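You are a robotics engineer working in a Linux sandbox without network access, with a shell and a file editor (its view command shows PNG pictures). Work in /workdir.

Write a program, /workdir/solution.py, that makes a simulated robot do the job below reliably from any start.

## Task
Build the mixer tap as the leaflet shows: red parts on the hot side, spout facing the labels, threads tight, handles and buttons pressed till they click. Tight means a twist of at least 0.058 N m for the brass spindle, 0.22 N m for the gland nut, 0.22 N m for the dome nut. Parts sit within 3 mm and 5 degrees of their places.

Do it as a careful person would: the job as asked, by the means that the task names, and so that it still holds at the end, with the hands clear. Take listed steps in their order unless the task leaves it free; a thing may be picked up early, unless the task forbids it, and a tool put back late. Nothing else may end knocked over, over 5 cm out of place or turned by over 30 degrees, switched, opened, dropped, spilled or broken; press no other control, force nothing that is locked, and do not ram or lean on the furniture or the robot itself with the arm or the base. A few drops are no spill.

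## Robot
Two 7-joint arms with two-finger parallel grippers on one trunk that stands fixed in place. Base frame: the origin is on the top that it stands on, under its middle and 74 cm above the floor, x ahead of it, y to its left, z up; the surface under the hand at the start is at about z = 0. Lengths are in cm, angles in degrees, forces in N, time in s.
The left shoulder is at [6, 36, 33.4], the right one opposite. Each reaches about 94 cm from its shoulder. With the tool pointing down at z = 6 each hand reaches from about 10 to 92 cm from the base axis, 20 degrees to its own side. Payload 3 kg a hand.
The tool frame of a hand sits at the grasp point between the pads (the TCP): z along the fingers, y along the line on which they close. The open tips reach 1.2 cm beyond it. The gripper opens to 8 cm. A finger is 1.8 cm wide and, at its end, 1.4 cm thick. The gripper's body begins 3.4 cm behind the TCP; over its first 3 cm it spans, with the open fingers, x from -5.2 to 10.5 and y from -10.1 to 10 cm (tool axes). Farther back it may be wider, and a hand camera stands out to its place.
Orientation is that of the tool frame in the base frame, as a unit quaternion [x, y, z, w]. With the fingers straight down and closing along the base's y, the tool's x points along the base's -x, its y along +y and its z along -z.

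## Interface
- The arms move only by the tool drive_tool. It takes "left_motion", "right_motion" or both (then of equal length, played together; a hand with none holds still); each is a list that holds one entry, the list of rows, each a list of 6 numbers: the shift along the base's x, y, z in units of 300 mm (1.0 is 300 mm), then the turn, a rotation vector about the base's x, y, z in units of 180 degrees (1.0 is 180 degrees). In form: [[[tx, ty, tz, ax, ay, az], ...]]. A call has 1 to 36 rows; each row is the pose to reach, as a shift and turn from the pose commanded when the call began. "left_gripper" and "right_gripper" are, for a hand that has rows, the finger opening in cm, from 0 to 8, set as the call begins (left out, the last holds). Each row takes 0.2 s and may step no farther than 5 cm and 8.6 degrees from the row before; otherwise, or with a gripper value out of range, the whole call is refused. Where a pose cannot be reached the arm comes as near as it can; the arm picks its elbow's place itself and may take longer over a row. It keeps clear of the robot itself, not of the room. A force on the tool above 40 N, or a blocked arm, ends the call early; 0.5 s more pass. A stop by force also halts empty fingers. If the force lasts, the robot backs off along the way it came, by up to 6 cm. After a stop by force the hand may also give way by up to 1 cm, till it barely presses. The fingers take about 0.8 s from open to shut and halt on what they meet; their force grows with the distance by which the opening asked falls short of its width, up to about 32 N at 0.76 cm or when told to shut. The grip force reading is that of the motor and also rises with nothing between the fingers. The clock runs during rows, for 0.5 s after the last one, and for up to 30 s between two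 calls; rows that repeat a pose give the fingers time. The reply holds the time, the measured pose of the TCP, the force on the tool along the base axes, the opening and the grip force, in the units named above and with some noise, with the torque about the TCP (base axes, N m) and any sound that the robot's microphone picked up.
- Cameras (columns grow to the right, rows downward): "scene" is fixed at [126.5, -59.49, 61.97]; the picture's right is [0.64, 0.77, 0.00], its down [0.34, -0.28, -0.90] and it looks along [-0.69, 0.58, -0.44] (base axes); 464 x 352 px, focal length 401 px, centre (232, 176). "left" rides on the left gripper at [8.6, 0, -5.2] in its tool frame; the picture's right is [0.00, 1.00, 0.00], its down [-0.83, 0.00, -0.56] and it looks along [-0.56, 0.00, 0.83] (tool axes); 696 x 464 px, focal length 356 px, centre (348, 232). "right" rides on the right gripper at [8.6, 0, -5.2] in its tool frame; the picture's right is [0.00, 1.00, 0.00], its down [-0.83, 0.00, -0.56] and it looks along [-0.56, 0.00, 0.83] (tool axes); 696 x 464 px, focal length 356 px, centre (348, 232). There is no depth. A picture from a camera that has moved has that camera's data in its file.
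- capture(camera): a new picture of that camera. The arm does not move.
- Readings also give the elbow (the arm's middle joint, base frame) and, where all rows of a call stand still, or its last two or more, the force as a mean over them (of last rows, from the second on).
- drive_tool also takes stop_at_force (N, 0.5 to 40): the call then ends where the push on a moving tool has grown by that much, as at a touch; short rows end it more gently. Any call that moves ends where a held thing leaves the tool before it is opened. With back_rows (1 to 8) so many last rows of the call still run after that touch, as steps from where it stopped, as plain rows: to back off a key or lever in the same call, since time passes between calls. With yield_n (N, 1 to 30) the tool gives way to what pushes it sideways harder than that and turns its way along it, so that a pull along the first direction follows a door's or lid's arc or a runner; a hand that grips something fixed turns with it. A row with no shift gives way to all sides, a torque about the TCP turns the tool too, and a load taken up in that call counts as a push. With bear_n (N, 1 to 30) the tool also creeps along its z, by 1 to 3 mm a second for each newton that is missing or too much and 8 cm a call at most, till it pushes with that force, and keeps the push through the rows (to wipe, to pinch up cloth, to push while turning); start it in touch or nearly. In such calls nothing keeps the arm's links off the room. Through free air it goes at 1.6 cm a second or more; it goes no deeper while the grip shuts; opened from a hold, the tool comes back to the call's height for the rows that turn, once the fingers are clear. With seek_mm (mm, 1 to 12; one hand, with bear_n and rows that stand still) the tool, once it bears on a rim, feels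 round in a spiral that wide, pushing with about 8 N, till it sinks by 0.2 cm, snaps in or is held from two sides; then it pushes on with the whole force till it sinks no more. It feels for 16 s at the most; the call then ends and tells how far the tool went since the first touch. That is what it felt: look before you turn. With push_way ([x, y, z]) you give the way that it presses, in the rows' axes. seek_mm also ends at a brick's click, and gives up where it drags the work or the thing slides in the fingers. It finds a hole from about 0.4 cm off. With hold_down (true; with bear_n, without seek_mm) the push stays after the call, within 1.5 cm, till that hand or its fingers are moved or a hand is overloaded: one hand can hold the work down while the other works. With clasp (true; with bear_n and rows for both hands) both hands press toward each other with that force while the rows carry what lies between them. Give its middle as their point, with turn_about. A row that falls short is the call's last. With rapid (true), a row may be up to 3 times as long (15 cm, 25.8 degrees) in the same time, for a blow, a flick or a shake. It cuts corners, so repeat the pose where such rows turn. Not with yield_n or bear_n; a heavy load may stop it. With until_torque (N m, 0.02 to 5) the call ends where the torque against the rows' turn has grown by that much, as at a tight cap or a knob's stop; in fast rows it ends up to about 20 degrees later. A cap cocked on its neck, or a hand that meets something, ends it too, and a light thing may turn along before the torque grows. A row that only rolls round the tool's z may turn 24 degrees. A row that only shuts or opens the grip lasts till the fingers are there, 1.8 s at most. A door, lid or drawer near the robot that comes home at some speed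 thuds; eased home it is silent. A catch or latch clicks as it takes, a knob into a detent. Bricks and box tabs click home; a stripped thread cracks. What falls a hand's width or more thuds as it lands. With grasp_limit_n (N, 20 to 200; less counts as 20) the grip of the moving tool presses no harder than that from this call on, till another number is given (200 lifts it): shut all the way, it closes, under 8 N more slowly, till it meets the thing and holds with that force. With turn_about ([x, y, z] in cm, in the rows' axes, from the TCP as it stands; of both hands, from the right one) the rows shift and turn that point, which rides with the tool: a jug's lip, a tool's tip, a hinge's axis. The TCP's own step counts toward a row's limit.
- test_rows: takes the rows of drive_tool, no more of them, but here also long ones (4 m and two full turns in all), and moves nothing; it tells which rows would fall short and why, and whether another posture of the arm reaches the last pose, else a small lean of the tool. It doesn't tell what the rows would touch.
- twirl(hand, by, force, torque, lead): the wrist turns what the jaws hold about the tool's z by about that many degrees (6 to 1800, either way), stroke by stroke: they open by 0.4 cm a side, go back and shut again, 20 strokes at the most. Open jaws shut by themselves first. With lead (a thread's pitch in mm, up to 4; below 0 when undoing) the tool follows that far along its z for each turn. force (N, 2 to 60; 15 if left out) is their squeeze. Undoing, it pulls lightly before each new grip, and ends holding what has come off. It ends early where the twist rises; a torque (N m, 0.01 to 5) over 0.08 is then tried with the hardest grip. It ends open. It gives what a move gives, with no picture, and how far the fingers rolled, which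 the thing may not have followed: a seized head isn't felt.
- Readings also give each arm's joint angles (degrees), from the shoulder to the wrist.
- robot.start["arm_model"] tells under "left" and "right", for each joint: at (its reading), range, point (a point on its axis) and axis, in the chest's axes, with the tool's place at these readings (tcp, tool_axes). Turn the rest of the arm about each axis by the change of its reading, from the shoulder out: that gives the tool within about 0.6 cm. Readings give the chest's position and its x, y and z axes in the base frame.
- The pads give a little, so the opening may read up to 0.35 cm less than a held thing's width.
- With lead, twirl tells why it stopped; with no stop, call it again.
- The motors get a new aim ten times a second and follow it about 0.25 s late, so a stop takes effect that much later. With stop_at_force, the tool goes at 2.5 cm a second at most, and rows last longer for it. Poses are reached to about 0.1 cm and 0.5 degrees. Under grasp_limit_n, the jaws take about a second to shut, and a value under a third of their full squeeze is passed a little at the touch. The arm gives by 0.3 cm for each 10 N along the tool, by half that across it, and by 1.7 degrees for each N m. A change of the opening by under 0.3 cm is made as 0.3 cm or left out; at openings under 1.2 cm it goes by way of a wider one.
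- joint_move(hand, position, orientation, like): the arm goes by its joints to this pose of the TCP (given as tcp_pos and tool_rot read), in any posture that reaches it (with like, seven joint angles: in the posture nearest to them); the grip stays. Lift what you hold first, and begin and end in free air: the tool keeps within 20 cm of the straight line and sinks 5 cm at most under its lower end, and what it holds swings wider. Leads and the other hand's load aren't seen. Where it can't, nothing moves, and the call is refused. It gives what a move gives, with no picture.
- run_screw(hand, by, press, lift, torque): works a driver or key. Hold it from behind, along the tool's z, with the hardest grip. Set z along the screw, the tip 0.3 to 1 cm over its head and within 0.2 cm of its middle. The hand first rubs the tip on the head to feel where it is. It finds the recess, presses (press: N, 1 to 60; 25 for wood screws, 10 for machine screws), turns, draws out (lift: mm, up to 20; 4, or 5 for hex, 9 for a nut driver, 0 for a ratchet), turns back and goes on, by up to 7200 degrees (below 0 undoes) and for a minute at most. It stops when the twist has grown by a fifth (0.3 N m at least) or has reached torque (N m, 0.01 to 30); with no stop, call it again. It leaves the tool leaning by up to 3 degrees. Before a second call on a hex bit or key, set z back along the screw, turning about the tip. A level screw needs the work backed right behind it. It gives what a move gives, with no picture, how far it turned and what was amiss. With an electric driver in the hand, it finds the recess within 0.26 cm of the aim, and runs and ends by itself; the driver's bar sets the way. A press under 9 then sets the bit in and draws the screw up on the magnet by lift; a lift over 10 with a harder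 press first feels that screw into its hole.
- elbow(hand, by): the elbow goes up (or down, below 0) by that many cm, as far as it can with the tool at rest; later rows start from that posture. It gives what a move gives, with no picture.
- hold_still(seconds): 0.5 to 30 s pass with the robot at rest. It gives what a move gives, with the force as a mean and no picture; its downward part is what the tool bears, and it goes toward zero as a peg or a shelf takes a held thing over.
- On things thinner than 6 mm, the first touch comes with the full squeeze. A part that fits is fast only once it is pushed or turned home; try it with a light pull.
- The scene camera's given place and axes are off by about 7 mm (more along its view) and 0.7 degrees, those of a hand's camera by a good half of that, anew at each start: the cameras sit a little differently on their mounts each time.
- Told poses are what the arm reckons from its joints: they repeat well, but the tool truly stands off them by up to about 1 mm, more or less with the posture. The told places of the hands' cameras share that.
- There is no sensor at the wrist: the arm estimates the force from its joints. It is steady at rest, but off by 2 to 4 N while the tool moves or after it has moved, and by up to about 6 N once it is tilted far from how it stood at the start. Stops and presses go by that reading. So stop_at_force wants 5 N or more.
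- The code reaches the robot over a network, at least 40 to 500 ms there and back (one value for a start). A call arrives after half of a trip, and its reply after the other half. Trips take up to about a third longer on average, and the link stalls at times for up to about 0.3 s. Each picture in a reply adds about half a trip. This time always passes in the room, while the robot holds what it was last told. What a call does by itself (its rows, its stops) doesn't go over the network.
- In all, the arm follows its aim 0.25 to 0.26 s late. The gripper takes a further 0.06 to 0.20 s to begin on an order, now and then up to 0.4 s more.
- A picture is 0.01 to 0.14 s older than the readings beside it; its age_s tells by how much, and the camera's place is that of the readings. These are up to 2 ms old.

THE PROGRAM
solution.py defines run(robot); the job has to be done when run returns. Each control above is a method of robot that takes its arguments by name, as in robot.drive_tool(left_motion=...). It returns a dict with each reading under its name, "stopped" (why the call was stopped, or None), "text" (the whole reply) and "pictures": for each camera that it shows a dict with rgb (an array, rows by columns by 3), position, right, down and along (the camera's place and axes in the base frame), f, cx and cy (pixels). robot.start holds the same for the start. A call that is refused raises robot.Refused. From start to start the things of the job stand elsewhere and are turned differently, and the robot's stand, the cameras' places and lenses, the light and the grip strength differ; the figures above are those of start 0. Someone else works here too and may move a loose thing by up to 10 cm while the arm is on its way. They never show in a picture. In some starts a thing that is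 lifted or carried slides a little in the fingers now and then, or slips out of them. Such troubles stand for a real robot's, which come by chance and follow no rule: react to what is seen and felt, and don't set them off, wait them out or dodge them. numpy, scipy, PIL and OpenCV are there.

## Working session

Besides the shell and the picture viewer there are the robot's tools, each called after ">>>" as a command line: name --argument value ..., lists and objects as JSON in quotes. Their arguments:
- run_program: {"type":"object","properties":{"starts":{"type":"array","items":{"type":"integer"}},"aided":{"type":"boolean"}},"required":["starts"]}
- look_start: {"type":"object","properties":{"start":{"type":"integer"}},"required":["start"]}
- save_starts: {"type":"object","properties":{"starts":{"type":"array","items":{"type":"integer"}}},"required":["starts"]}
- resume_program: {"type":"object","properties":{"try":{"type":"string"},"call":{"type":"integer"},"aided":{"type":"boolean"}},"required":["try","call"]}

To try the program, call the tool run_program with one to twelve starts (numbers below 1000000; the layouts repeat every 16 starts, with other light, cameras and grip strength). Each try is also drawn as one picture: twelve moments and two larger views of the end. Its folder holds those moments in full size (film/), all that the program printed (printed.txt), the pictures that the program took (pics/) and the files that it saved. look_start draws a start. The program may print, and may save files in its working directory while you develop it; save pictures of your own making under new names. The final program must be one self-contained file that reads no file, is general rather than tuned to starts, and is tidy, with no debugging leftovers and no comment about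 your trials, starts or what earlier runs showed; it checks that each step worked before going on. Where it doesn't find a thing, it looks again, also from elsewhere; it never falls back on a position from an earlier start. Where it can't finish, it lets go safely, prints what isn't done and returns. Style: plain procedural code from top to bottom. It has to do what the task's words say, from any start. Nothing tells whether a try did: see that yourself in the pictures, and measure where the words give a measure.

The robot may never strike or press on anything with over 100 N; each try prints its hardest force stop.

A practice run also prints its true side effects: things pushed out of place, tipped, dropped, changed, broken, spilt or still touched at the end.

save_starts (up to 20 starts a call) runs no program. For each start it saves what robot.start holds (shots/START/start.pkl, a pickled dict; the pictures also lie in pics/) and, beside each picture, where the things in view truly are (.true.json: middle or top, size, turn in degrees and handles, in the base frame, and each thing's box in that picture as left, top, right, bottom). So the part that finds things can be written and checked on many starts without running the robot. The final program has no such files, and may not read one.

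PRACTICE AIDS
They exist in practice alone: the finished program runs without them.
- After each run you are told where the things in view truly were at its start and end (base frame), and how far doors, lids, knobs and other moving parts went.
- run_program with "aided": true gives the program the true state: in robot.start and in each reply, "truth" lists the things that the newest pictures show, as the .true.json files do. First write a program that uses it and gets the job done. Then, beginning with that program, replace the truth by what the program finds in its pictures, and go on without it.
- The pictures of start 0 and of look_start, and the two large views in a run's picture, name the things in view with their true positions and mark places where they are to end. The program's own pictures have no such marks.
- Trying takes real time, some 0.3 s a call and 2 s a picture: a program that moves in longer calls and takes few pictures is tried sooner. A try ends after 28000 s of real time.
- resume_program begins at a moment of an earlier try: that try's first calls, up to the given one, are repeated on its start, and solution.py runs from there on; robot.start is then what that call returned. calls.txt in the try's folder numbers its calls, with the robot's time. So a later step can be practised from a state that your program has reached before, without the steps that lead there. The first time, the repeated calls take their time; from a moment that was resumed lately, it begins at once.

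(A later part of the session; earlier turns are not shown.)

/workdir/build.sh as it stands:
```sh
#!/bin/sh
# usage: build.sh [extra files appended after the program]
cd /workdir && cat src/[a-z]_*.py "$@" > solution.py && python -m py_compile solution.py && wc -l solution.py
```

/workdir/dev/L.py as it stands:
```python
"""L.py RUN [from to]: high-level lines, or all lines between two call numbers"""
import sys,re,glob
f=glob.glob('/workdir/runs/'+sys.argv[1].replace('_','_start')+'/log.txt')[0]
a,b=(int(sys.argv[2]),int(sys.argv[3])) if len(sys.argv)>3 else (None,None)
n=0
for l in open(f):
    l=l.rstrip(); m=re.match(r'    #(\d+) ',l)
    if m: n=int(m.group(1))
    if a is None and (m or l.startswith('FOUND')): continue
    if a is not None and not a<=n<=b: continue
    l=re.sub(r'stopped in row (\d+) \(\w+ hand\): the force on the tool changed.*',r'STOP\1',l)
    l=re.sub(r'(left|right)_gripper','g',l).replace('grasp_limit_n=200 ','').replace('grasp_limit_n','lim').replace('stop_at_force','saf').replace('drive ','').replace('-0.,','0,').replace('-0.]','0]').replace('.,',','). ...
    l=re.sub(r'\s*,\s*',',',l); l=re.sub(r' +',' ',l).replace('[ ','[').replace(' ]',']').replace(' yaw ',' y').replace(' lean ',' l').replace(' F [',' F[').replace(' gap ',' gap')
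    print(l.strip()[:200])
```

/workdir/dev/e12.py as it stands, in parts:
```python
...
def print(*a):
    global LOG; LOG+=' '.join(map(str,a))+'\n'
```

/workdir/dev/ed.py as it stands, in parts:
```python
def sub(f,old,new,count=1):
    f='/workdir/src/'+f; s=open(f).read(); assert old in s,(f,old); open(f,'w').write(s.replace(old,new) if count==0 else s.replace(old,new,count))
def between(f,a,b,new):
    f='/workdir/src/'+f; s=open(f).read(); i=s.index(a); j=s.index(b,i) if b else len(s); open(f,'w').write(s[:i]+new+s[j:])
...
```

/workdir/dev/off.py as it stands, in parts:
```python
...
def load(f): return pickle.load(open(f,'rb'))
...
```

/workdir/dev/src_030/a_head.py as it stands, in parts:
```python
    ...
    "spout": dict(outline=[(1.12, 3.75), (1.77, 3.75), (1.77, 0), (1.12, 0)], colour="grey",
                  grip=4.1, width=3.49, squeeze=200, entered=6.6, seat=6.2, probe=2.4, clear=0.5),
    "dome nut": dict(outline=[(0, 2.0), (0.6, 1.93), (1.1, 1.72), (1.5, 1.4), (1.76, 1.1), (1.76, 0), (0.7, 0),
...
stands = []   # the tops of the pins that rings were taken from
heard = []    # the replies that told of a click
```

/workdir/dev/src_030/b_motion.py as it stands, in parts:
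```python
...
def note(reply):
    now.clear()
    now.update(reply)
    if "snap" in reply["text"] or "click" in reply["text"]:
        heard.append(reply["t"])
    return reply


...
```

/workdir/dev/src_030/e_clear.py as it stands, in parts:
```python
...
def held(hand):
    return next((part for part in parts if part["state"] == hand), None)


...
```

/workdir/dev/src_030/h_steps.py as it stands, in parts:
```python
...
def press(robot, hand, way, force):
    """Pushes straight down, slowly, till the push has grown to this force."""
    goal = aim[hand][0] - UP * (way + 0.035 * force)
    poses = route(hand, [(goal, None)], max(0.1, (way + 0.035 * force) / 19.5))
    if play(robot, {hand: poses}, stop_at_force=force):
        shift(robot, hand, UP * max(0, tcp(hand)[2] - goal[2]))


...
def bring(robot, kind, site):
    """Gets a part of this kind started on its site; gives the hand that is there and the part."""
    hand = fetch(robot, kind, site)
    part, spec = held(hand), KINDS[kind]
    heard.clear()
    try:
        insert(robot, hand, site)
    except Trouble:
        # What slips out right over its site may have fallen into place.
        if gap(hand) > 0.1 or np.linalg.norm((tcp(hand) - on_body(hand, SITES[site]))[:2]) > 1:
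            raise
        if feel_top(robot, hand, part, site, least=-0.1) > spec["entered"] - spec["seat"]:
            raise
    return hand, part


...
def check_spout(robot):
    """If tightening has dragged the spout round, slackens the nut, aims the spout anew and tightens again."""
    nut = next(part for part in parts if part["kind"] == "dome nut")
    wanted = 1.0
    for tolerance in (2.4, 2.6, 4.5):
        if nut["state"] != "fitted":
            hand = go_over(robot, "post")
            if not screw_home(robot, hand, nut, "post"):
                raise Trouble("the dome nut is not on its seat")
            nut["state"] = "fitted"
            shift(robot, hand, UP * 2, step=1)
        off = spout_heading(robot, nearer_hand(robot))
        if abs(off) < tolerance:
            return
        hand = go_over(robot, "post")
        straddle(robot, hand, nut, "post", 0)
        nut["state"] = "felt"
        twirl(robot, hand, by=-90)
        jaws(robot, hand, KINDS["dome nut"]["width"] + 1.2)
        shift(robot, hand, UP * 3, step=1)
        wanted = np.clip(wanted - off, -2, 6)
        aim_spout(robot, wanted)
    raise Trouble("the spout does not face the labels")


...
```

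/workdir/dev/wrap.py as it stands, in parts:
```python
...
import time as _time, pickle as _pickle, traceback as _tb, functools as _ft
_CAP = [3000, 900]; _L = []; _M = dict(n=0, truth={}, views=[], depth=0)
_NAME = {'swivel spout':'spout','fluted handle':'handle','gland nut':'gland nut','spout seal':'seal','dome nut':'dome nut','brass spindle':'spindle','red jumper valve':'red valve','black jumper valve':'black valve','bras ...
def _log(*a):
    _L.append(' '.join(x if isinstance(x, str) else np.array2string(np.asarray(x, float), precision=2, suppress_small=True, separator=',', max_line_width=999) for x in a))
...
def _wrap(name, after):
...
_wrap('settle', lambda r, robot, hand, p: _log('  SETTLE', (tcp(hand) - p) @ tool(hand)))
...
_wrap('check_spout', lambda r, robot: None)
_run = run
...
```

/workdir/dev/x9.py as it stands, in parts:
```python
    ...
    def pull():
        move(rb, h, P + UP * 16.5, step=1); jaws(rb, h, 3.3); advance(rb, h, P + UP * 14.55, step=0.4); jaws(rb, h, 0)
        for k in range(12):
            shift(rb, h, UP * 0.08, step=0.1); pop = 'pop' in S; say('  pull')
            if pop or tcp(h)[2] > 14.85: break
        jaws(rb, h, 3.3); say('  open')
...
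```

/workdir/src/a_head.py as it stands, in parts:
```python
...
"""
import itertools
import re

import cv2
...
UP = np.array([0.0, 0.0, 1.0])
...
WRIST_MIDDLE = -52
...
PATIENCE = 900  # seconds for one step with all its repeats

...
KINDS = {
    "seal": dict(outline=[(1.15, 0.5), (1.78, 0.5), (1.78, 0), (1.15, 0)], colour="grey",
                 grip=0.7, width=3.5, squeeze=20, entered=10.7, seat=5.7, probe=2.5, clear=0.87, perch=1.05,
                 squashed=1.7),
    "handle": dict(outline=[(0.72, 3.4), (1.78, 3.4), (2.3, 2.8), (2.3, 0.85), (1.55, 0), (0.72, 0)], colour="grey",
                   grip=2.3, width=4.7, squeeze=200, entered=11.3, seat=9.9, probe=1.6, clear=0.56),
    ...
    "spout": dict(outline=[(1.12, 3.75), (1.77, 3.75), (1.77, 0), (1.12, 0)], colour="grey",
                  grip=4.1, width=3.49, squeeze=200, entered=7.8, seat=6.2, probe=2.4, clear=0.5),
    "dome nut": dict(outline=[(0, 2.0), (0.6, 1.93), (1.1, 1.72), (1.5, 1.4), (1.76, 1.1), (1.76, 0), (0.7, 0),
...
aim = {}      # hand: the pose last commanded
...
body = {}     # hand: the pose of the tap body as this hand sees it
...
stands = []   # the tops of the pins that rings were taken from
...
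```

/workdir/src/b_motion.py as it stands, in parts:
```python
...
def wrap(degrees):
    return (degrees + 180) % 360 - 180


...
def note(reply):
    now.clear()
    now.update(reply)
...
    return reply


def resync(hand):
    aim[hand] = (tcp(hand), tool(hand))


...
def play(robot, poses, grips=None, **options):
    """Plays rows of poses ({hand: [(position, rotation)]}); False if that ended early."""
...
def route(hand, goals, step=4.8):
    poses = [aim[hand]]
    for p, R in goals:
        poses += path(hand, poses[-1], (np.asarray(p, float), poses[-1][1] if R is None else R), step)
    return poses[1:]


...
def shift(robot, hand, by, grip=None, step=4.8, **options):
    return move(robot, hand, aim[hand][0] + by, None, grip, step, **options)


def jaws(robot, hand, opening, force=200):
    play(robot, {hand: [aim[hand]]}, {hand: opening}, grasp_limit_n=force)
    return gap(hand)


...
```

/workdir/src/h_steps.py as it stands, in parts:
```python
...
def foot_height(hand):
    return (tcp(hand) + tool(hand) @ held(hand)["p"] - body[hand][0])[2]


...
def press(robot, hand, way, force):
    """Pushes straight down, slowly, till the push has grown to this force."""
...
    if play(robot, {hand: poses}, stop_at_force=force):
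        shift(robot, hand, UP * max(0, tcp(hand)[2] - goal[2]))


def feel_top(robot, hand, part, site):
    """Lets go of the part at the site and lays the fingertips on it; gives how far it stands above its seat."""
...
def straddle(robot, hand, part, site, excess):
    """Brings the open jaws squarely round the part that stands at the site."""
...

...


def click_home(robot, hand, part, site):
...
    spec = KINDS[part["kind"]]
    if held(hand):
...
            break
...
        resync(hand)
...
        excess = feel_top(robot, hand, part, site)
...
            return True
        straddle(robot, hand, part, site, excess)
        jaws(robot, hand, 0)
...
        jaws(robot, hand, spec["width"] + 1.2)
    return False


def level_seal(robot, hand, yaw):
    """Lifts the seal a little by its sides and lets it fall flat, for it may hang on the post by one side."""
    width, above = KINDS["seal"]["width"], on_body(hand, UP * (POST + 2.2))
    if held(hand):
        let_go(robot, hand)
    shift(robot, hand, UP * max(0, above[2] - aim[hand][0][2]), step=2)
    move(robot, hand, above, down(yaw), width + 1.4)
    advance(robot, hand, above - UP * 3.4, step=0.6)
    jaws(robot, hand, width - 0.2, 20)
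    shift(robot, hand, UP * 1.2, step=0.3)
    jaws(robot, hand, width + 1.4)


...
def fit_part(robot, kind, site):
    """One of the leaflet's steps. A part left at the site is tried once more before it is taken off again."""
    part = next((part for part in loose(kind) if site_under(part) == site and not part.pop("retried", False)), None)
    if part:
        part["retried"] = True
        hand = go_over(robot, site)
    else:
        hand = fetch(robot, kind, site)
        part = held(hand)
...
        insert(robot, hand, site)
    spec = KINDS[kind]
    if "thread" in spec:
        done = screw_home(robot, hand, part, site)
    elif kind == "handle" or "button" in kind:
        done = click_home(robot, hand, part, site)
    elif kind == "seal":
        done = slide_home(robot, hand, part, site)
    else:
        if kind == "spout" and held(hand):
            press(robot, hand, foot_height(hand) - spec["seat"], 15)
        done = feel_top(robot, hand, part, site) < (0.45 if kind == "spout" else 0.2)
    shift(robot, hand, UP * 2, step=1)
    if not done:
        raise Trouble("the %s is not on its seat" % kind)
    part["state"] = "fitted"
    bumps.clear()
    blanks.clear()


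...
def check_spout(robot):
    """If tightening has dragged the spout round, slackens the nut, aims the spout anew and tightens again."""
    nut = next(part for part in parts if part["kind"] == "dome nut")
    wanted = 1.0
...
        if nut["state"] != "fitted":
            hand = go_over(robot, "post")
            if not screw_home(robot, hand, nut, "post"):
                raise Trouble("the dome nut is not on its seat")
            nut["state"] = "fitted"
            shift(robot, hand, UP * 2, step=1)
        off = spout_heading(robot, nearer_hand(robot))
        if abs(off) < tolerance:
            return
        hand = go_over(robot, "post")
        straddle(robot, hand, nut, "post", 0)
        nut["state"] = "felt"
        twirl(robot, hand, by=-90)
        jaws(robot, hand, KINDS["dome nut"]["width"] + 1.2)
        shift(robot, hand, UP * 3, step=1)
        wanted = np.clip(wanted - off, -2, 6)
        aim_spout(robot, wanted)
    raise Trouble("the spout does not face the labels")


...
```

```bash
cd /workdir; python - <<'EOF'
exec(open('dev/ed.py').read())
sub(B,'''    if "snap" in reply["text"] or "click" in reply["text"]:
        heard.append(reply["t"])
''','''    sounds.extend(word for word in re.findall(r"[a-z]+", reply["text"]) if word in ("snap", "click", "pop"))
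''')
sub(A,"import itertools\n","import itertools\nimport re\n")
sub(A,"heard = []    # the replies that told of a click","sounds = []   # the clicks and pops heard since the part in work was brought to its site")
sub(A,"entered=6.6, seat=6.2","entered=7.8, seat=6.2")
sub(H,"        heard.clear()\n","        sounds.clear()\n")
sub(H,'''    goal = aim[hand][0] - UP * (way + 0.035 * force)
    poses = route(hand, [(goal, None)], max(0.1, (way + 0.035 * force) / 19.5))
''','''    way += GIVE * force
    goal = aim[hand][0] - UP * way
    poses = route(hand, [(goal, None)], max(0.1, way / 19.5))
''')
sub(A,"TIP = 1.2\n","TIP = 1.2       # how far the fingertips reach beyond the TCP\nGIVE = 0.045    # how far the arm gives for each newton\n")
between(H,'def click_home','def level_seal','''def clicked():
    """Whether the last sound was that of a part going home rather than coming out."""
    return bool(sounds) and sounds[-1] != "pop"


def click_home(robot, hand, part, site):
    """Presses the entered part home; True if it sank with a click, or has clicked and stood a light pull."""
    spec = KINDS[part["kind"]]
    if held(hand):
        press(robot, hand, foot_height(hand) - spec["seat"], 8)
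    for attempt in range(4):
        before = feel_top(robot, hand, part, site)
        if before > spec["entered"] - spec["seat"]:
            break
        stood_pull = attempt > 0 and clicked()
        play(robot, {hand: [aim[hand]] * 7}, bear_n=30)
        resync(hand)
        shift(robot, hand, UP * 2.5, step=0.5)
        excess = feel_top(robot, hand, part, site)
        if clicked() and excess < 0.2 and (stood_pull or excess < before - 0.07):
            return True
        straddle(robot, hand, part, site, excess)
        jaws(robot, hand, 0)
        shift(robot, hand, UP * GIVE * 5, step=0.1)
        jaws(robot, hand, spec["width"] + 1.2)
    return False


''')
sub(H,"for tolerance in (2.4, 2.6, 4.5):","for tolerance in (1.9, 2.3, 4.5):")
s=open('dev/wrap.py').read()
s=s.replace("_wrap('check_spout'","_wrap('touch_post', lambda r, robot, hand: _log('TOUCH', hand, str(r), body[hand][0]))\n_wrap('feel_seal', lambda r, robot, hand, part: _log('  FEEL sealfoot', hand, '%.2f' % r))\n_wrap('check_spout'")
s=s.replace("_CAP = [2700, 700]","_CAP = [3000, 900]")
open('dev/wrap.py','w').write(s)
EOF
grep -n "heard" src/*.py; sed -n 14,24p src/a_head.py; cat dev/drop.py; grep -h "text\b" -r dev/data.py | head -3; python - <<'EOF'
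import pickle,glob
s=pickle.load(open(sorted(glob.glob('/workdir/shots/*/start.pkl'))[0],'rb')); print(s['text'][:1500])
EOF
```

```text
src/a_head.py:101:sounds = []   # the clicks and pops heard since the part in work was brought to its site
UP = np.array([0.0, 0.0, 1.0])
SIDE = {"left": 1, "right": -1}
OTHER = {"left": "right", "right": "left"}
SHOULDER = np.array([6.0, 36.0])
WRIST_MIDDLE = -52
TIP = 1.2       # how far the fingertips reach beyond the TCP
GIVE = 0.045    # how far the arm gives for each newton
PATIENCE = 900  # seconds for one step with all its repeats

# The hand camera in the tool frame.
MOUNT = np.array([8.635, 0.0, -5.205])


# ================= development: lets parts fall on purpose, to practise picking them up again
_D = dict(rng=None, due=None)
_plain = _Robot.__getattr__
def _getattr(s, name):
    call = _plain(s, name)
    if name != 'drive_tool': return call
    def drive(**kw):
        hand = next((h for h in SIDE if h + '_motion' in kw and held(h)), None)
        if not hand or _D['due'] is None or 'stop_at_force' in kw or 'bear_n' in kw: return call(**kw)
        rows = np.array(kw[hand + '_motion'][0]); way = np.cumsum(np.linalg.norm(np.diff(np.vstack([[0] * 3, rows[:, :3]]), axis=0), axis=1)) * 30
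        if way[-1] < _D['due'] or len(rows) < 2:
            _D['due'] -= way[-1] if len(rows) > 1 else 0; return call(**kw)
        k = int(np.argmax(way >= _D['due'])); _D['due'] = None
        call(**{hand + '_motion': [rows[:k + 1].tolist()]})
        rest = [[*(r[:3] - rows[k, :3]), *((Rotation.from_rotvec(r[3:] * np.pi) * Rotation.from_rotvec(rows[k, 3:] * np.pi).inv()).as_rotvec() / np.pi)] for r in rows[min(k + 1, len(rows) - 1):k + 3]]
        r = call(**{hand + '_motion': [rest], hand + '_gripper': min(8, max(gap(hand), KINDS[held(hand)['kind']]['width'] if 'squashed' in KINDS[held(hand)['kind']] else 0) + 1.0)})
        _log('  DROP #%d' % _M['n'], held(hand)['kind'], r[hand + '_tcp_pos'])
        r = dict(call(**{hand + '_motion': [[[0] * 6]], hand + '_gripper': 0}))
        r['stopped'] = 'the held thing left the tool'
        return r
    return drive
_Robot.__getattr__ = _getattr
_persist, _dead = persist, set()
def persist(robot, step, *args):
    if _D['rng'] is None: _D['rng'] = np.random.default_rng(int(robot.start['pictures']['scene']['rgb'].sum()))
    site = args[1] if step is fit_part else 'post'
    if step is not withdraw and site in _dead: return
    _D['due'] = (_D['rng'].uniform(4, 16) if _D['rng'].random() < 0.75 else _D['rng'].uniform(16, 40)) if step is fit_part and _D['rng'].random() < P_DROP * (1.8 if site == 'post' else 1) else None
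    try: return _persist(robot, step, *args)
    except Trouble as e:
        _log('!! GAVE UP', str(args), str(e)); print('GAVE UP', args, e); _dead.add(site); _D['due'] = None
        try: free_hands(robot)
        except Trouble: pass
P_DROP = 0.25; _CAP[:] = 3300, 900

_heading = spout_heading
def spout_heading(robot, hand):
    import sys
    off = _heading(robot, hand)
    if sys._getframe(1).f_code.co_name == 'check_spout' and not _D.get('faked'):
        _D['faked'] = True
        if _D['rng'].random() < 0.4: _log('FAKE drag'); return -2.45
    if sys._getframe(1).f_code.co_name == 'aim_spout' and sys._getframe(1).f_locals['near'] > 2 and not _D.get('faked2'):
        _D['faked2'] = True
        if _D['rng'].random() < 0.4: _log('FAKE knock'); return off + 3.5
    return off
    
t: 0.0
left_tcp_pos: [61.94, 12.74, 28.91]
left_tool_rot: [0.0, 1.0, 0.0, 0.0]
left_force: [0.0, 0.0, 0.0]
left_torque: [0.0, 0.0, 0.0]
left_finger_gap: 8.0
left_grasp_force: 0.0
left_joint angles: [18.4, 12.2, 4.4, 109.2, -1.1, 58.6, 23.3]
left_elbow: [19.81, 30.7, 62.61]
right_tcp_pos: [42.95, -28.76, 26.85]
right_tool_rot: [-0.001, 1.0, 0.0, 0.0]
right_force: [0.0, 0.0, 0.0]
right_torque: [0.01, 0.0, 0.0]
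right_finger_gap: 8.0
right_grasp_force: 0.1
right_joint angles: [5.5, -25.5, 5.7, 154.6, 3.1, 50.8, 8.6]
right_elbow: [-0.18, -35.81, 65.5]
chest position: [0.0, -0.01, 33.42]
chest axes: [[1.0, 0.0004, 0.0], [-0.0004, 1.0, 0.0], [0.0, 0.0, 1.0]]
```

```bash
cd /workdir; rm -rf dev/src_034; cp -r src dev/src_034; ./build.sh dev/wrap.py; python -m pyflakes solution.py 2>/dev/null | head
```

```text
1726 solution.py
```

>>> run_program --starts '[97,102,105,108,110,111,98,103]' --aided true

```text
start 97: the program ran to its end; ended at 2371 s after 1025 calls; force stops 0; side effects: none; picture: runs/034_start97/film.png
truly, at the start (base frame, cm): red jumper valve middle [70.3, 5.9, 2.5], turned 110.0 degrees; brass washer middle [67.0, -28.5, 2.2], turned 90.0 degrees; cone packing middle [59.5, -35.0, 2.3], turned 90.0 degrees; black jumper valve middle [70.9, -25.2, 2.5], turned -85.0 degrees; brass washer middle [67.0, 26.5, 2.2], turned 90.0 degrees; cone packing middle [59.5, 33.0, 2.3], turned 90.0 degrees; spout seal middle [67.0, -35.0, 2.2], turned 90.0 degrees; swivel spout middle [69.1, -5.9, 2.9], turned 3.0 degrees; brass spindle middle [40.9, -35.7, 1.7], turned 24.0 degrees; gland nut middle [54.5, -30.4, 2.0], turned 84.0 degrees; fluted handle middle [47.2, -37.7, 2.6], turned -100.0 degrees; red index button middle [63.9, 13.4, 1.7], turned -96.0 degrees; brass spindle middle [42.6, 17.2, 1.7], turned -174.0 degrees; gland nut middle [48.8, 24.7, 2.0], turned 10.0 degrees; fluted handle middle [35.3, 29.0, 1.7], turned 38.0 degrees; blue index button middle [48.7, -28.4, 1.7], turned -151.0 degrees
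truly, at the end (base frame, cm): spout seal middle [50.5, -1.0, 6.0], turned 65.0 degrees; swivel spout middle [52.7, -7.2, 8.3], turned 19.0 degrees; brass spindle middle [50.6, -11.2, 9.1], turned -41.0 degrees; gland nut middle [50.6, -11.2, 8.1], turned 71.0 degrees; fluted handle middle [47.2, -37.7, 2.6], turned -100.0 degrees; red index button middle [63.9, 13.4, 1.7], turned -96.0 degrees; brass spindle middle [50.5, 9.1, 9.1], turned -41.0 degrees; gland nut middle [50.5, 9.1, 8.1], turned 0.0 degrees; fluted handle middle [35.3, 29.0, 1.7], turned 38.0 degrees; blue index button middle [48.7, -28.4, 1.7], turned -151.0 degrees; dome nut middle [50.5, -1.0, 10.9], turned 167.0 degrees; yellow t-shirt middle [35.0, 63.1, 0.2], its own corners (two of the hem, then the upper outer ends) [[18.3, 40.0, 0.2], [51.6, 40.0, 0.2], [60.2, 74.6, 0.3], [9.8, 74.6, 0.3]], the middle of its top edge [35.0, 83.4, 0.2], 100% lying open
Stopped: the spout does not face the labels. Not done: dome nut (post), handle (hot), handle (cold), red button (hot), blue button (cold).
troubles 8 ['#69 the red valve slipped in the fingers', '#403 the spout slipped in the fingers', '#569 the spout does not face the labels']
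end t2371 calls 1025 cpu 138 real 4918 fitted 12

start 102: the program ran to its end; ended at 1597 s after 564 calls; force stops 0; side effects: none; picture: runs/034_start102/film.png
truly, at the start (base frame, cm): brass washer middle [67.0, -33.5, 2.2], turned 90.0 degrees; cone packing middle [59.5, -40.0, 2.3], turned 90.0 degrees; black jumper valve middle [67.0, -27.0, 2.5], turned 90.0 degrees; brass washer middle [67.0, 21.5, 2.2], turned 90.0 degrees; cone packing middle [59.5, 28.0, 2.3], turned 90.0 degrees; spout seal middle [67.0, -40.0, 2.2], turned 90.0 degrees; swivel spout middle [72.0, -11.0, 2.5], turned 29.0 degrees; brass spindle middle [47.8, -28.1, 1.7], turned 64.0 degrees; gland nut middle [61.5, -33.0, 2.0], turned 76.0 degrees; fluted handle middle [48.6, -37.1, 2.6], turned -80.0 degrees; brass spindle middle [71.8, 18.0, 1.4], turned 110.0 degrees; gland nut middle [50.6, 20.8, 2.0], turned 97.0 degrees; fluted handle middle [46.3, 28.2, 2.6], turned 5.0 degrees; blue index button middle [47.2, -43.0, 1.7], turned 130.0 degrees; dome nut middle [72.3, 9.3, 1.6], turned 125.0 degrees; mixer body middle [50.5, -6.0, 5.9], turned 90.0 degrees
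truly, at the end (base frame, cm): spout seal middle [50.6, -5.9, 5.9], turned 171.0 degrees; swivel spout middle [56.9, -5.9, 8.4], turned 90.0 degrees; gland nut middle [50.5, -16.1, 8.1], turned 65.0 degrees; fluted handle middle [50.5, -16.1, 11.6], turned -110.0 degrees; red index button middle [50.5, -16.1, 13.5], turned -122.0 degrees; fluted handle middle [50.6, 4.2, 11.6], turned 4.0 degrees; dome nut middle [50.5, -6.0, 10.9], turned -71.0 degrees; yellow t-shirt middle [35.0, 58.1, 0.2], its own corners (two of the hem, then the upper outer ends) [[18.3, 35.0, 0.2], [51.6, 35.0, 0.2], [60.2, 69.6, 0.3], [9.7, 69.6, 0.3]], the middle of its top edge [35.0, 78.4, 0.2], 100% lying open
troubles 0 []
end t1597 calls 564 cpu 158 real 3602 fitted 17

start 105: the program ran to its end; ended at 1110 s after 383 calls; force stops 0; side effects: none; picture: runs/034_start105/film.png
truly, at the start (base frame, cm): red jumper valve middle [52.9, 12.2, 2.5], turned -30.0 degrees; brass washer middle [67.0, -33.5, 2.2], turned 90.0 degrees; cone packing middle [59.5, -40.0, 2.3], turned 90.0 degrees; black jumper valve middle [60.3, -34.4, 2.5], turned -121.0 degrees; brass washer middle [67.0, 21.5, 2.2], turned 90.0 degrees; cone packing middle [59.5, 28.0, 2.3], turned 90.0 degrees; spout seal middle [67.0, -40.0, 2.2], turned 90.0 degrees; swivel spout middle [69.0, -12.2, 2.4], turned -132.0 degrees; brass spindle middle [47.8, -42.4, 1.7], turned -145.0 degrees; gland nut middle [40.6, -33.6, 2.0], turned -135.0 degrees; fluted handle middle [48.1, -30.0, 2.6], turned 68.0 degrees; red index button middle [58.4, 8.4, 1.7], turned -101.0 degrees; brass spindle middle [45.2, 20.9, 1.7], turned 41.0 degrees; gland nut middle [69.3, 4.4, 2.0], turned -104.0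 degrees; fluted handle middle [41.1, 30.7, 2.6], turned -35.0 degrees; blue index button middle [55.9, -35.3, 1.7], turned 91.0 degrees
truly, at the end (base frame, cm): spout seal middle [67.0, -40.0, 2.2], turned 90.0 degrees; swivel spout middle [69.0, -12.2, 2.4], turned -131.0 degrees; gland nut middle [50.5, -16.1, 8.1], turned -147.0 degrees; fluted handle middle [48.1, -30.0, 2.6], turned 68.0 degrees; red index button middle [58.4, 8.4, 1.7], turned -101.0 degrees; gland nut middle [50.4, 4.2, 8.1], turned -116.0 degrees; fluted handle middle [41.1, 30.7, 2.6], turned -35.0 degrees; blue index button middle [55.9, -35.3, 1.7], turned 91.0 degrees; dome nut middle [72.7, 15.4, 1.5], turned 6.0 degrees; yellow t-shirt middle [35.0, 58.1, 0.2], its own corners (two of the hem, then the upper outer ends) [[18.3, 35.0, 0.2], [51.6, 35.0, 0.2], [60.2, 69.6, 0.3], [9.7, 69.6, 0.3]], the middle of its top edge [35.0, 78.4, 0.2], 100% lying open
Stopped: no seal is to be seen. Not done: seal (post), spout (post), dome nut (post), handle (hot), handle (cold), red button (hot), blue button (cold).
troubles 1 ['#381 no seal is to be seen']
end t1110 calls 383 cpu 306 real 2509 fitted 10

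start 108: the program ran to its end; ended at 1528 s after 530 calls; force stops 0; side effects: none; picture: runs/034_start108/film.png
truly, at the start (base frame, cm): red jumper valve middle [66.1, 9.1, 2.5], turned 64.0 degrees; brass washer middle [67.0, -33.5, 2.2], turned 90.0 degrees; cone packing middle [59.5, -40.0, 2.3], turned 90.0 degrees; black jumper valve middle [63.2, -31.9, 2.5], turned 108.0 degrees; brass washer middle [67.0, 21.5, 2.2], turned 90.0 degrees; cone packing middle [59.5, 28.0, 2.3], turned 90.0 degrees; spout seal middle [67.0, -40.0, 2.2], turned 90.0 degrees; swivel spout middle [66.6, -6.0, 2.9], turned -130.0 degrees; brass spindle middle [62.9, -43.1, 1.7], turned -90.0 degrees; gland nut middle [65.6, -26.1, 2.0], turned 72.0 degrees; fluted handle middle [48.3, -26.7, 2.6], turned -13.0 degrees; red index button middle [49.6, 14.4, 1.7], turned -98.0 degrees; brass spindle middle [40.9, 12.9, 1.7], turned -54.0 degrees; gland nut middle [66.0, 15.9, 2.0], turned 175.0 degrees; fluted handle middle [38.8, 31.8, 2.2], turned -87.0 degrees; blue index button middle [48.2, -42.6, 1.7], turned 114.0 degrees
truly, at the end (base frame, cm): swivel spout middle [56.9, -5.9, 8.4], turned 91.0 degrees; gland nut middle [50.4, -16.1, 8.1], turned 64.0 degrees; fluted handle middle [50.4, -16.1, 11.6], turned -59.0 degrees; red index button middle [49.6, 14.4, 1.7], turned -98.0 degrees; gland nut middle [50.5, 4.2, 8.1], turned 134.0 degrees; fluted handle middle [47.5, 24.3, 2.6], turned -71.0 degrees; blue index button middle [48.2, -42.6, 1.7], turned 114.0 degrees; dome nut middle [50.5, -6.0, 10.9], turned -135.0 degrees; yellow t-shirt middle [35.0, 58.1, 0.2], its own corners (two of the hem, then the upper outer ends)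 [[18.3, 35.0, 0.2], [51.6, 35.0, 0.2], [60.2, 69.6, 0.2], [9.8, 69.6, 0.3]], the middle of its top edge [35.0, 78.4, 0.2], 100% lying open; mixer body middle [50.5, -6.0, 5.9], turned 90.0 degrees; tap board middle [55.5, -6.0, 1.6], turned 90.0 degrees; tap leaflet middle [23.1, -15.5, 13.3], turned 92.0 degrees
Stopped: the left hand did not get to its place. Not done: handle (cold), red button (hot), blue button (cold).
The hands are not back in their places: the left hand did not get to its place.
troubles 8 ['#487 the left hand did not get to its place', '#490 the left hand did not get to its place', '#493 the left hand did not get to its place']
end t1528 calls 530 cpu 70 real 3168 fitted 14

start 110: the program ran to its end; ended at 1487 s after 545 calls; force stops 0; side effects: none; picture: runs/034_start110/film.png
truly, at the start (base frame, cm): red jumper valve middle [48.4, 13.9, 2.5], turned 0.0 degrees; brass washer middle [67.0, -33.5, 2.2], turned 90.0 degrees; cone packing middle [59.5, -40.0, 2.3], turned 90.0 degrees; black jumper valve middle [63.4, -35.3, 2.5], turned -170.0 degrees; brass washer middle [67.0, 21.5, 2.2], turned 90.0 degrees; cone packing middle [59.5, 28.0, 2.3], turned 90.0 degrees; spout seal middle [67.0, -40.0, 2.2], turned 90.0 degrees; swivel spout middle [66.3, -4.9, 2.9], turned -79.0 degrees; brass spindle middle [44.1, -42.1, 1.7], turned -12.0 degrees; gland nut middle [40.7, -28.8, 2.0], turned -152.0 degrees; fluted handle middle [54.2, -27.2, 2.6], turned -143.0 degrees; red index button middle [69.8, 13.9, 1.7], turned 84.0 degrees; brass spindle middle [41.6, 6.1, 1.7], turned -156.0 degrees; gland nut middle [46.0, 21.9, 2.0], turned -2.0 degrees; fluted handle middle [34.9, 21.6, 1.7], turned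 -121.0 degrees; blue index button middle [56.8, -34.4, 1.7], turned -122.0 degrees
truly, at the end (base frame, cm): spout seal middle [50.6, -5.9, 5.9], turned -179.0 degrees; swivel spout middle [56.9, -5.7, 8.4], turned 92.0 degrees; gland nut middle [50.5, -16.1, 8.1], turned -175.0 degrees; fluted handle middle [50.5, -16.1, 11.6], turned -128.0 degrees; red index button middle [50.5, -16.1, 13.5], turned 84.0 degrees; gland nut middle [50.5, 4.2, 8.1], turned -15.0 degrees; fluted handle middle [50.5, 4.2, 11.6], turned -122.0 degrees; blue index button middle [50.5, 4.2, 13.4], turned -124.0 degrees; dome nut middle [50.5, -6.0, 10.9], turned -163.0 degrees; yellow t-shirt middle [35.0, 58.1, 0.2], its own corners (two of the hem, then the upper outer ends) [[18.3, 35.0, 0.2], [51.6, 35.0, 0.2], [60.2, 69.6, 0.3], [9.7, 69.6, 0.3]], the middle of its top edge [35.0, 78.4, 0.2], 100% lying open
troubles 0 []
end t1487 calls 545 cpu 171 real 3315 fitted 17

start 111: the program ran to its end; ended at 1651 s after 633 calls; force stops 2, the hardest at 40 N; side effects: none; picture: runs/034_start111/film.png
truly, at the start (base frame, cm): red jumper valve middle [41.3, 22.3, 2.5], turned 82.0 degrees; brass washer middle [67.0, -33.5, 2.2], turned 90.0 degrees; cone packing middle [59.5, -40.0, 2.3], turned 90.0 degrees; black jumper valve middle [54.8, -27.8, 2.5], turned 37.0 degrees; brass washer middle [67.0, 21.5, 2.2], turned 90.0 degrees; cone packing middle [59.5, 28.0, 2.3], turned 90.0 degrees; spout seal middle [67.0, -40.0, 2.2], turned 90.0 degrees; swivel spout middle [69.8, -7.0, 3.1], turned -160.0 degrees; brass spindle middle [53.4, -34.3, 1.7], turned -143.0 degrees; gland nut middle [44.4, -31.5, 2.0], turned -3.0 degrees; fluted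 handle middle [43.3, -38.5, 2.6], turned -45.0 degrees; red index button middle [52.4, 18.9, 1.7], turned 8.0 degrees; brass spindle middle [46.0, 17.8, 1.7], turned -77.0 degrees; gland nut middle [62.8, 6.7, 2.0], turned -131.0 degrees; fluted handle middle [45.2, 28.9, 2.6], turned -23.0 degrees; blue index button middle [54.3, -40.3, 1.7], turned 90.0 degrees
truly, at the end (base frame, cm): swivel spout middle [56.9, -5.9, 8.4], turned 90.0 degrees; gland nut middle [50.5, -16.1, 8.1], turned 42.0 degrees; fluted handle middle [50.5, -16.1, 11.6], turned -45.0 degrees; red index button middle [50.5, -16.1, 13.5], turned 7.0 degrees; gland nut middle [50.5, 4.2, 8.1], turned -127.0 degrees; fluted handle middle [50.5, 4.2, 11.6], turned -24.0 degrees; blue index button middle [50.5, 4.2, 13.5], turned 79.0 degrees; dome nut middle [50.5, -6.0, 10.9], turned 31.0 degrees; yellow t-shirt middle [35.0, 58.1, 0.2], its own corners (two of the hem, then the upper outer ends) [[18.3, 35.0, 0.2], [51.6, 35.0, 0.2], [60.2, 69.6, 0.3], [9.8, 69.6, 0.3]], the middle of its top edge [35.0, 78.4, 0.2], 100% lying open
troubles 2 ['#245 the packing slipped in the fingers', '#576 the blue button slipped in the fingers']
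end t1651 calls 633 cpu 79 real 3399 fitted 17

start 98: the program ran to its end; ended at 1571 s after 589 calls; force stops 0; side effects: none; picture: runs/034_start98/film.png
truly, at the start (base frame, cm): red jumper valve middle [40.6, 15.4, 2.5], turned -17.0 degrees; brass washer middle [67.0, -33.5, 2.2], turned 90.0 degrees; cone packing middle [59.5, -40.0, 2.3], turned 90.0 degrees; black jumper valve middle [58.4, -35.6, 2.5], turned 86.0 degrees; brass washer middle [67.0, 21.5, 2.2], turned 90.0 degrees; cone packing middle [59.5, 28.0, 2.3], turned 90.0 degrees; spout seal middle [67.0, -40.0, 2.2], turned 90.0 degrees; swivel spout middle [60.7, -13.9, 2.9], turned -167.0 degrees; brass spindle middle [53.1, -38.1, 1.7], turned -156.0 degrees; gland nut middle [49.0, -29.3, 2.0], turned -33.0 degrees; fluted handle middle [42.3, -38.0, 2.6], turned -135.0 degrees; red index button middle [42.2, 1.5, 1.7], turned 8.0 degrees; brass spindle middle [59.1, 7.6, 1.7], turned -113.0 degrees; gland nut middle [53.8, 12.9, 2.0], turned 98.0 degrees; fluted handle middle [42.0, 24.2, 2.6], turned 125.0 degrees; blue index button middle [56.6, -27.7, 1.7], turned -166.0 degrees
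truly, at the end (base frame, cm): spout seal middle [50.6, -6.0, 5.9], turned 100.0 degrees; swivel spout middle [56.9, -6.1, 8.4], turned 89.0 degrees; gland nut middle [50.5, -16.1, 8.1], turned -60.0 degrees; fluted handle middle [50.5, -16.1, 11.6], turned -135.0 degrees; red index button middle [50.5, -16.1, 13.5], turned 23.0 degrees; gland nut middle [50.5, 4.2, 8.1], turned 162.0 degrees; fluted handle middle [50.5, 4.2, 11.6], turned 125.0 degrees; blue index button middle [50.5, 4.2, 13.5], turned -167.0 degrees; dome nut middle [50.5, -6.0, 10.9], turned -165.0 degrees; yellow t-shirt middle [35.0, 58.1, 0.2], its own corners (two of the hem, then the upper outer ends) [[18.3, 35.0, 0.2], [51.6, 35.0, 0.2], [60.2, 69.6, 0.3], [9.7, 69.6, 0.3]], the middle of its top edge [35.0, 78.4, 0.2], 100% lying open
troubles 1 ['#399 the jaws missed the dome nut']
end t1571 calls 589 cpu 118 real 3461 fitted 17

start 103: the program ran to its end; ended at 1610 s after 605 calls; force stops 1, the hardest at 40 N; side effects: none; picture: runs/034_start103/film.png
truly, at the start (base frame, cm): red jumper valve middle [48.1, 11.0, 2.5], turned 125.0 degrees; brass washer middle [67.0, -33.5, 2.2], turned 90.0 degrees; cone packing middle [59.5, -40.0, 2.3], turned 90.0 degrees; black jumper valve middle [71.4, -27.7, 2.5], turned 154.0 degrees; brass washer middle [67.0, 21.5, 2.2], turned 90.0 degrees; cone packing middle [59.5, 28.0, 2.3], turned 90.0 degrees; spout seal middle [67.0, -40.0, 2.2], turned 90.0 degrees; swivel spout middle [67.3, -10.5, 2.4], turned -110.0 degrees; brass spindle middle [40.8, -33.4, 1.7], turned -81.0 degrees; gland nut middle [60.7, -30.0, 2.0], turned 34.0 degrees; fluted handle middle [49.5, -35.2, 2.6], turned 5.0 degrees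; red index button middle [64.5, 10.1, 1.7], turned 93.0 degrees; brass spindle middle [42.7, 8.7, 1.7], turned -37.0 degrees; gland nut middle [70.2, 9.0, 2.0], turned 125.0 degrees; fluted handle middle [42.6, 28.3, 2.6], turned 34.0 degrees; blue index button middle [45.2, -42.7, 1.7], turned 157.0 degrees
truly, at the end (base frame, cm): spout seal middle [50.5, -6.0, 5.9], turned -175.0 degrees; swivel spout middle [56.9, -5.9, 8.4], turned 91.0 degrees; gland nut middle [50.5, -16.1, 8.1], turned 24.0 degrees; fluted handle middle [50.5, -16.1, 11.6], turned 5.0 degrees; red index button middle [50.5, -16.1, 13.5], turned 98.0 degrees; gland nut middle [50.5, 4.2, 8.1], turned 116.0 degrees; fluted handle middle [50.5, 4.2, 11.6], turned 33.0 degrees; blue index button middle [50.5, 4.2, 13.5], turned 158.0 degrees; dome nut middle [50.5, -6.0, 10.9], turned -72.0 degrees; yellow t-shirt middle [35.0, 58.1, 0.2], its own corners (two of the hem, then the upper outer ends) [[18.3, 35.0, 0.2], [51.6, 35.0, 0.2], [60.2, 69.6, 0.3], [9.7, 69.6, 0.3]], the middle of its top edge [35.0, 78.4, 0.2], 100% lying open
troubles 2 ['#67 the jaws missed the red valve', '#367 the seal did not come free']
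end t1610 calls 605 cpu 77 real 3409 fitted 17
```

```bash
cd /workdir; for r in 97 102 105 108 110 111 98 103; do echo == $r; python dev/L.py 034_$r | grep -E "^TOUCH|FEEL" | awk '/^TOUCH/{printf "%s%s ", $2,$4; next} {printf "%s:%s%s ", substr($2,1,3), substr($(NF-1),1,1), $NF} END{print ""}' | cut -c1-520; done; python dev/L.py 034_97 | grep -E "TROUBLE|SPOUT|SETD" | cut -c1-120
```

```text
== 97
right[50.41,-0.94,0.03] left[50.52,-0.92,0.03] red:l0.01 bla:r-0.02 spi:l0.01 spi:l-0.04 was:r-0.04 was:l-0.00 pac:r-0.02 pac:l-0.01 gla:r-0.03 gla:l-0.00 sea:r3.92 sea:r3.53 sea:r-0.03 spo:l0.05 dom:l0.04 dom:l0.07 dom:l-0.03 dom:l0.02 dom:l-0.03 dom:l0.03 dom:l-0.01 dom:l0.04 dom:l-0.02 dom:l-0.00 dom:l-0.02 
== 102
right[50.48,-5.91,0.04] left[50.5,-6.01,0.] red:l-0.00 bla:r-0.00 spi:l-0.01 spi:r-0.01 was:r0.02 was:l0.05 pac:r-0.02 pac:l0.03 gla:r-0.01 gla:l0.08 sea:r3.43 sea:r-0.04 spo:r0.01 dom:l0.02 han:r0.08 han:r-0.02 han:l0.11 han:l0.00 red:l-0.06 red:l-0.07 red:l-0.08 red:l-0.08 blu:r0.06 blu:r-0.08 
== 105
right[50.53,-5.93,0.07] left[50.53,-5.87,0.03] red:l0.00 bla:r-0.01 spi:l-0.01 spi:r-0.01 was:r0.00 was:l-0.05 pac:r-0.02 pac:l-0.05 gla:r0.00 gla:l-0.05 
== 108
right[50.49,-6.06,0.02] left[50.48,-6.,0.04] red:l0.02 bla:r-0.02 spi:l0.01 spi:r-0.03 was:r-0.00 was:l-0.03 pac:r-0.02 pac:l-0.02 gla:r-0.00 gla:l-0.03 sea:r3.80 sea:r3.47 sea:r-0.02 spo:r0.06 dom:l-0.00 han:r0.06 han:r-0.06 
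== 110
right[50.5,-6.02,0.08] left[50.46,-6.04,0.05] red:l0.02 bla:r0.04 spi:l-0.00 spi:l-0.02 was:r-0.12 was:l0.01 pac:r-0.09 pac:l-0.01 gla:r-0.05 gla:l0.00 sea:r3.74 sea:r-0.03 spo:r0.06 dom:l-0.00 han:r0.02 han:r-0.08 han:l0.09 han:l-0.04 red:l0.04 red:l-0.07 blu:r0.06 blu:r-0.08 
== 111
right[50.5,-5.97,0.03] left[50.5,-5.97,0.01] red:l-0.01 bla:r0.03 spi:l-0.01 spi:r0.02 was:r-0.02 was:l-0.02 pac:l-0.04 pac:r0.01 gla:r-0.02 gla:l-0.02 sea:r3.60 sea:r-0.01 spo:r0.07 dom:l-0.01 han:r0.09 han:r-0.01 han:l0.09 han:l-0.04 red:l0.04 red:l-0.09 blu:r0.07 blu:r-0.06 
== 98
right[50.51,-5.88,0.12] left[50.46,-5.99,0.01] red:l0.01 bla:r-0.01 spi:l-0.01 spi:r-0.03 was:r0.01 was:l-0.00 pac:r-0.02 pac:l-0.02 gla:r-0.00 gla:l-0.01 sea:r3.83 sea:r3.77 sea:r-0.00 spo:r0.05 dom:l-0.02 han:r0.08 han:r-0.03 han:l0.08 han:l-0.04 red:l0.02 red:l-0.09 blu:r0.05 blu:r-0.08 
== 103
right[50.46,-6.,0.03] left[50.52,-5.96,0.03] red:l-0.02 bla:r-0.05 spi:l0.00 spi:r-0.04 was:r-0.01 was:l0.01 pac:r-0.05 pac:l-0.00 gla:r-0.05 gla:l-0.01 sea:r3.72 sea:r-0.04 spo:r0.02 dom:l-0.02 han:r0.06 han:r-0.09 han:l0.11 han:l-0.03 red:l0.03 red:l-0.10 blu:r0.01 blu:r-0.11 
!! TROUBLE fit_part the red valve slipped in the fingers
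!! TROUBLE fit_part the spout slipped in the fingers
SPOUT #456 -0.81 [([56.9,-1.0,8.2],89.0)]
SPOUT #467 1.11 [([56.9,-0.9,8.2],91.0)]
SPOUT #502 -74.90 [([52.2,-7.2,8.3],15.0)]
SPOUT #513 -72.89 [([52.4,-7.1,8.3],18.0)]
SPOUT #525 -72.89 [([52.3,-7.2,8.3],17.0)]
SPOUT #537 -72.11 [([52.4,-7.1,8.3],18.0)]
SPOUT #549 -71.47 [([52.5,-7.1,8.3],19.0)]
SPOUT #561 -71.92 [([52.4,-7.1,8.3],18.0)]
!! TROUBLE check_spout the spout does not face the labels
SPOUT #592 -71.20 [([52.5,-7.1,8.4],19.0)]
SPOUT #604 -71.18 [([52.5,-7.1,8.4],19.0)]
SPOUT #616 -70.61 [([52.6,-7.1,8.3],19.0)]
SPOUT #628 -70.35 [([52.6,-7.1,8.3],20.0)]
SPOUT #640 -71.15 [([52.5,-7.1,8.3],19.0)]
SPOUT #652 -71.48 [([52.5,-7.1,8.3],19.0)]
!! TROUBLE check_spout the spout does not face the labels
SPOUT #683 -70.76 [([52.6,-7.1,8.4],19.0)]
SPOUT #694 -71.18 [([52.6,-7.1,8.4],19.0)]
SPOUT #706 -71.22 [([52.6,-7.2,8.4],19.0)]
SPOUT #718 -71.23 [([52.6,-7.2,8.4],19.0)]
SPOUT #730 -71.33 [([52.6,-7.2,8.4],19.0)]
SPOUT #742 -71.00 [([52.6,-7.2,8.3],19.0)]
!! TROUBLE check_spout the spout does not face the labels
SPOUT #773 -70.91 [([52.6,-7.1,8.4],19.0)]
SPOUT #785 -70.37 [([52.6,-7.1,8.3],20.0)]
SPOUT #797 -70.31 [([52.7,-7.1,8.3],20.0)]
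SPOUT #809 -71.05 [([52.6,-7.2,8.3],19.0)]
SPOUT #821 -70.22 [([52.7,-7.1,8.4],20.0)]
SPOUT #833 -70.12 [([52.7,-7.1,8.3],20.0)]
!! TROUBLE check_spout the spout does not face the labels
SPOUT #864 -70.10 [([52.7,-7.1,8.4],20.0)]
SPOUT #875 -69.81 [([52.7,-7.1,8.4],20.0)]
SPOUT #887 -70.40 [([52.7,-7.1,8.3],20.0)]
SPOUT #899 -69.88 [([52.7,-7.1,8.4],20.0)]
SPOUT #911 -70.67 [([52.7,-7.2,8.3],19.0)]
SPOUT #923 -70.81 [([52.6,-7.2,8.3],19.0)]
!! TROUBLE check_spout the spout does not face the labels
SPOUT #954 -70.74 [([52.7,-7.1,8.4],19.0)]
SPOUT #965 -70.49 [([52.7,-7.2,8.3],19.0)]
SPOUT #977 -70.35 [([52.7,-7.2,8.3],20.0)]
SPOUT #989 -71.20 [([52.6,-7.2,8.4],19.0)]
SPOUT #1001 -70.97 [([52.7,-7.2,8.3],19.0)]
SPOUT #1013 -71.19 [([52.7,-7.2,8.3],19.0)]
!! TROUBLE check_spout the spout does not face the labels
```

```bash
cd /workdir; python dev/L.py 034_108 478 500 | cut -c1-220; python dev/L.py 034_105 | grep -E "SCORES|CAL" | cut -c1-200
```

```text
#478 t1464 l g=5.8 [37.14,32.52,5.06] y-15 l32 F[0,0,-1] gap5.80 E-1
#479 t1466 l saf=6 [38.51,31.74,2.49] y-15 l32 F[-1,-1,-2] gap5.80 E-2
#480 t1468 l g=0.0 [38.48,31.7,2.52] y-15 l32 F[0,-1,-2] gap4.85 E-2
#481 t1470 l saf=10 [38.45,31.73,4.93] y-15 l32 F[0,1,-2] gap4.85 E-1
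PICK left shift cost 7 gap4.85 [-0.02,-0.,2.31] [0,0,-1]
#482 t1473 l [47.51,24.09,5.29] y0 l0 F[0,-1,-3] gap4.85 E4
#483 t1476 l saf=6 [47.5,24.13,3.11] y0 l0 F[0,-1,-2] gap4.85 E4 STOP10
#484 t1477 l saf=6 [47.49,24.08,3.11] y0 l0 F[0,0,0] gap4.85 E4
#485 t1479 l g=6.05 [47.53,23.93,3.02] y0 l0 F[1,-2,-3] gap6.05 E4
#486 t1480 l [47.35,23.95,6.93] y0 l1 F[1,-1,-1] gap6.05 E3
SETDOWN #486 [47.35,23.95,6.93]
#487 t1482 l g=8.0 [47.32,24.11,7.28] y-7 l1 F[2,-1,-2] gap7.96 E3 left hand out of reach,approached as far as the arm can: row 2 (row 2: joint 5,6 at its end (1 is at the shoulder); short by 0.6
!! TROUBLE fit_part the left hand did not get to its place
#488 t1483 l g=8.0 [47.33,24.12,7.28] y-7 l1 F[2,-1,-2] gap7.96 E3
#489 t1484 l [47.23,24.12,7.94] y-7 l1 F[0,-2,-3] gap7.96 E3 left hand out of reach,approached as far as the arm can: row 2 (row 2: joint 5,6 at its end (1 is at the shoulder); short by 0.9
#490 t1485 l g=8.0 [47.13,24.39,8.53] y-27 l2 F[1,-1,-2] gap7.96 E3 left hand out of reach,approached as far as the arm can: row 3 (row 3: joint 5,6 at its end (1 is at the shoulder); short by 0.4
!! TROUBLE fit_part the left hand did not get to its place
#491 t1486 l g=8.0 [47.14,24.37,8.54] y-26 l2 F[1,-1,-2] gap7.96 E3
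#492 t1487 l [46.95,24.38,9.38] y-26 l2 F[1,-2,-1] gap7.96 E3 left hand out of reach,approached as far as the arm can: row 2 (row 2: joint 5,6 at its end (1 is at the shoulder); short by 1.2
#493 t1489 l g=8.0 [46.96,24.61,9.78] y-42 l3 F[0,-1,-2] gap7.96 E3 left hand out of reach,approached as far as the arm can: row 3 (row 3: joint 5,6 at its end (1 is at the shoulder); short by 0.5
!! TROUBLE fit_part the left hand did not get to its place
#494 t1490 l g=8.0 [46.96,24.6,9.77] y-42 l3 F[0,-1,-2] gap7.96 E3
#495 t1491 l [46.79,24.68,10.46] y-42 l3 F[0,-1,-2] gap7.96 E3 left hand out of reach,approached as far as the arm can: row 2 (row 2: joint 5,6 at its end (1 is at the shoulder); short by 0.9
#496 t1492 l g=8.0 [46.8,24.72,10.5] y-53 l3 F[0,-1,-1] gap7.96 E3 left hand out of reach,approached as far as the arm can: row 2 (row 2: joint 5,6 at its end (1 is at the shoulder); short by 0.3
!! TROUBLE fit_part the left hand did not get to its place
#497 t1493 l g=8.0 [46.82,24.72,10.46] y-52 l3 F[0,-1,-1] gap7.96 E3
#498 t1494 l [46.62,24.83,11.33] y-52 l4 F[0,-1,-2] gap7.96 E3 left hand out of reach,approached as far as the arm can: row 2 (row 2: joint 5,6 at its end (1 is at the shoulder); short by 1.2
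#499 t1496 l g=8.0 [46.66,24.89,11.18] y-60 l4 F[0,-2,-1] gap7.96 E3 left hand out of reach,approached as far as the arm can: row 2 (row 2: joint 5,6,7 at its end (1 is at the shoulder); short by
!! TROUBLE fit_part the left hand did not get to its place
#500 t1497 l g=8.0 [46.66,24.9,11.17] y-60 l4 F[0,-2,-1] gap7.96 E3
CAL right True [50.53,-5.93,0.] [0.07,0.,0.] [-0.35,-0.18,0.08,0.63,0.13,0.2]
CAL left True [50.53,-5.87,0.] [0.19,0.2,0.23] [0.36,0.06,0.21,0.5,-0.14,-0.17]
SCORES han0.99 gla0.98 gla0.95 dom1.23 spi0.88 spi0.86 was1.07 was0.80 pac1.04 pac1.01 red1.05 bla1.06 red1.17 blu0.95 spo0.74 MISSING ['seal','handle'] cpu 191
SCORES han0.99 dom1.23 red1.17 blu0.95 spo0.74 han0.69 MISSING ['seal'] cpu 234
SCORES han0.99 dom1.23 red1.17 blu0.95 spo0.74 han0.62 MISSING ['seal'] cpu 263
SCORES han0.99 dom1.23 red1.17 blu0.95 spo0.74 han0.63 MISSING ['seal'] cpu 293
SCORES han0.99 dom1.23 red1.17 blu0.95 spo0.74 han0.63 MISSING ['seal'] cpu 306
```

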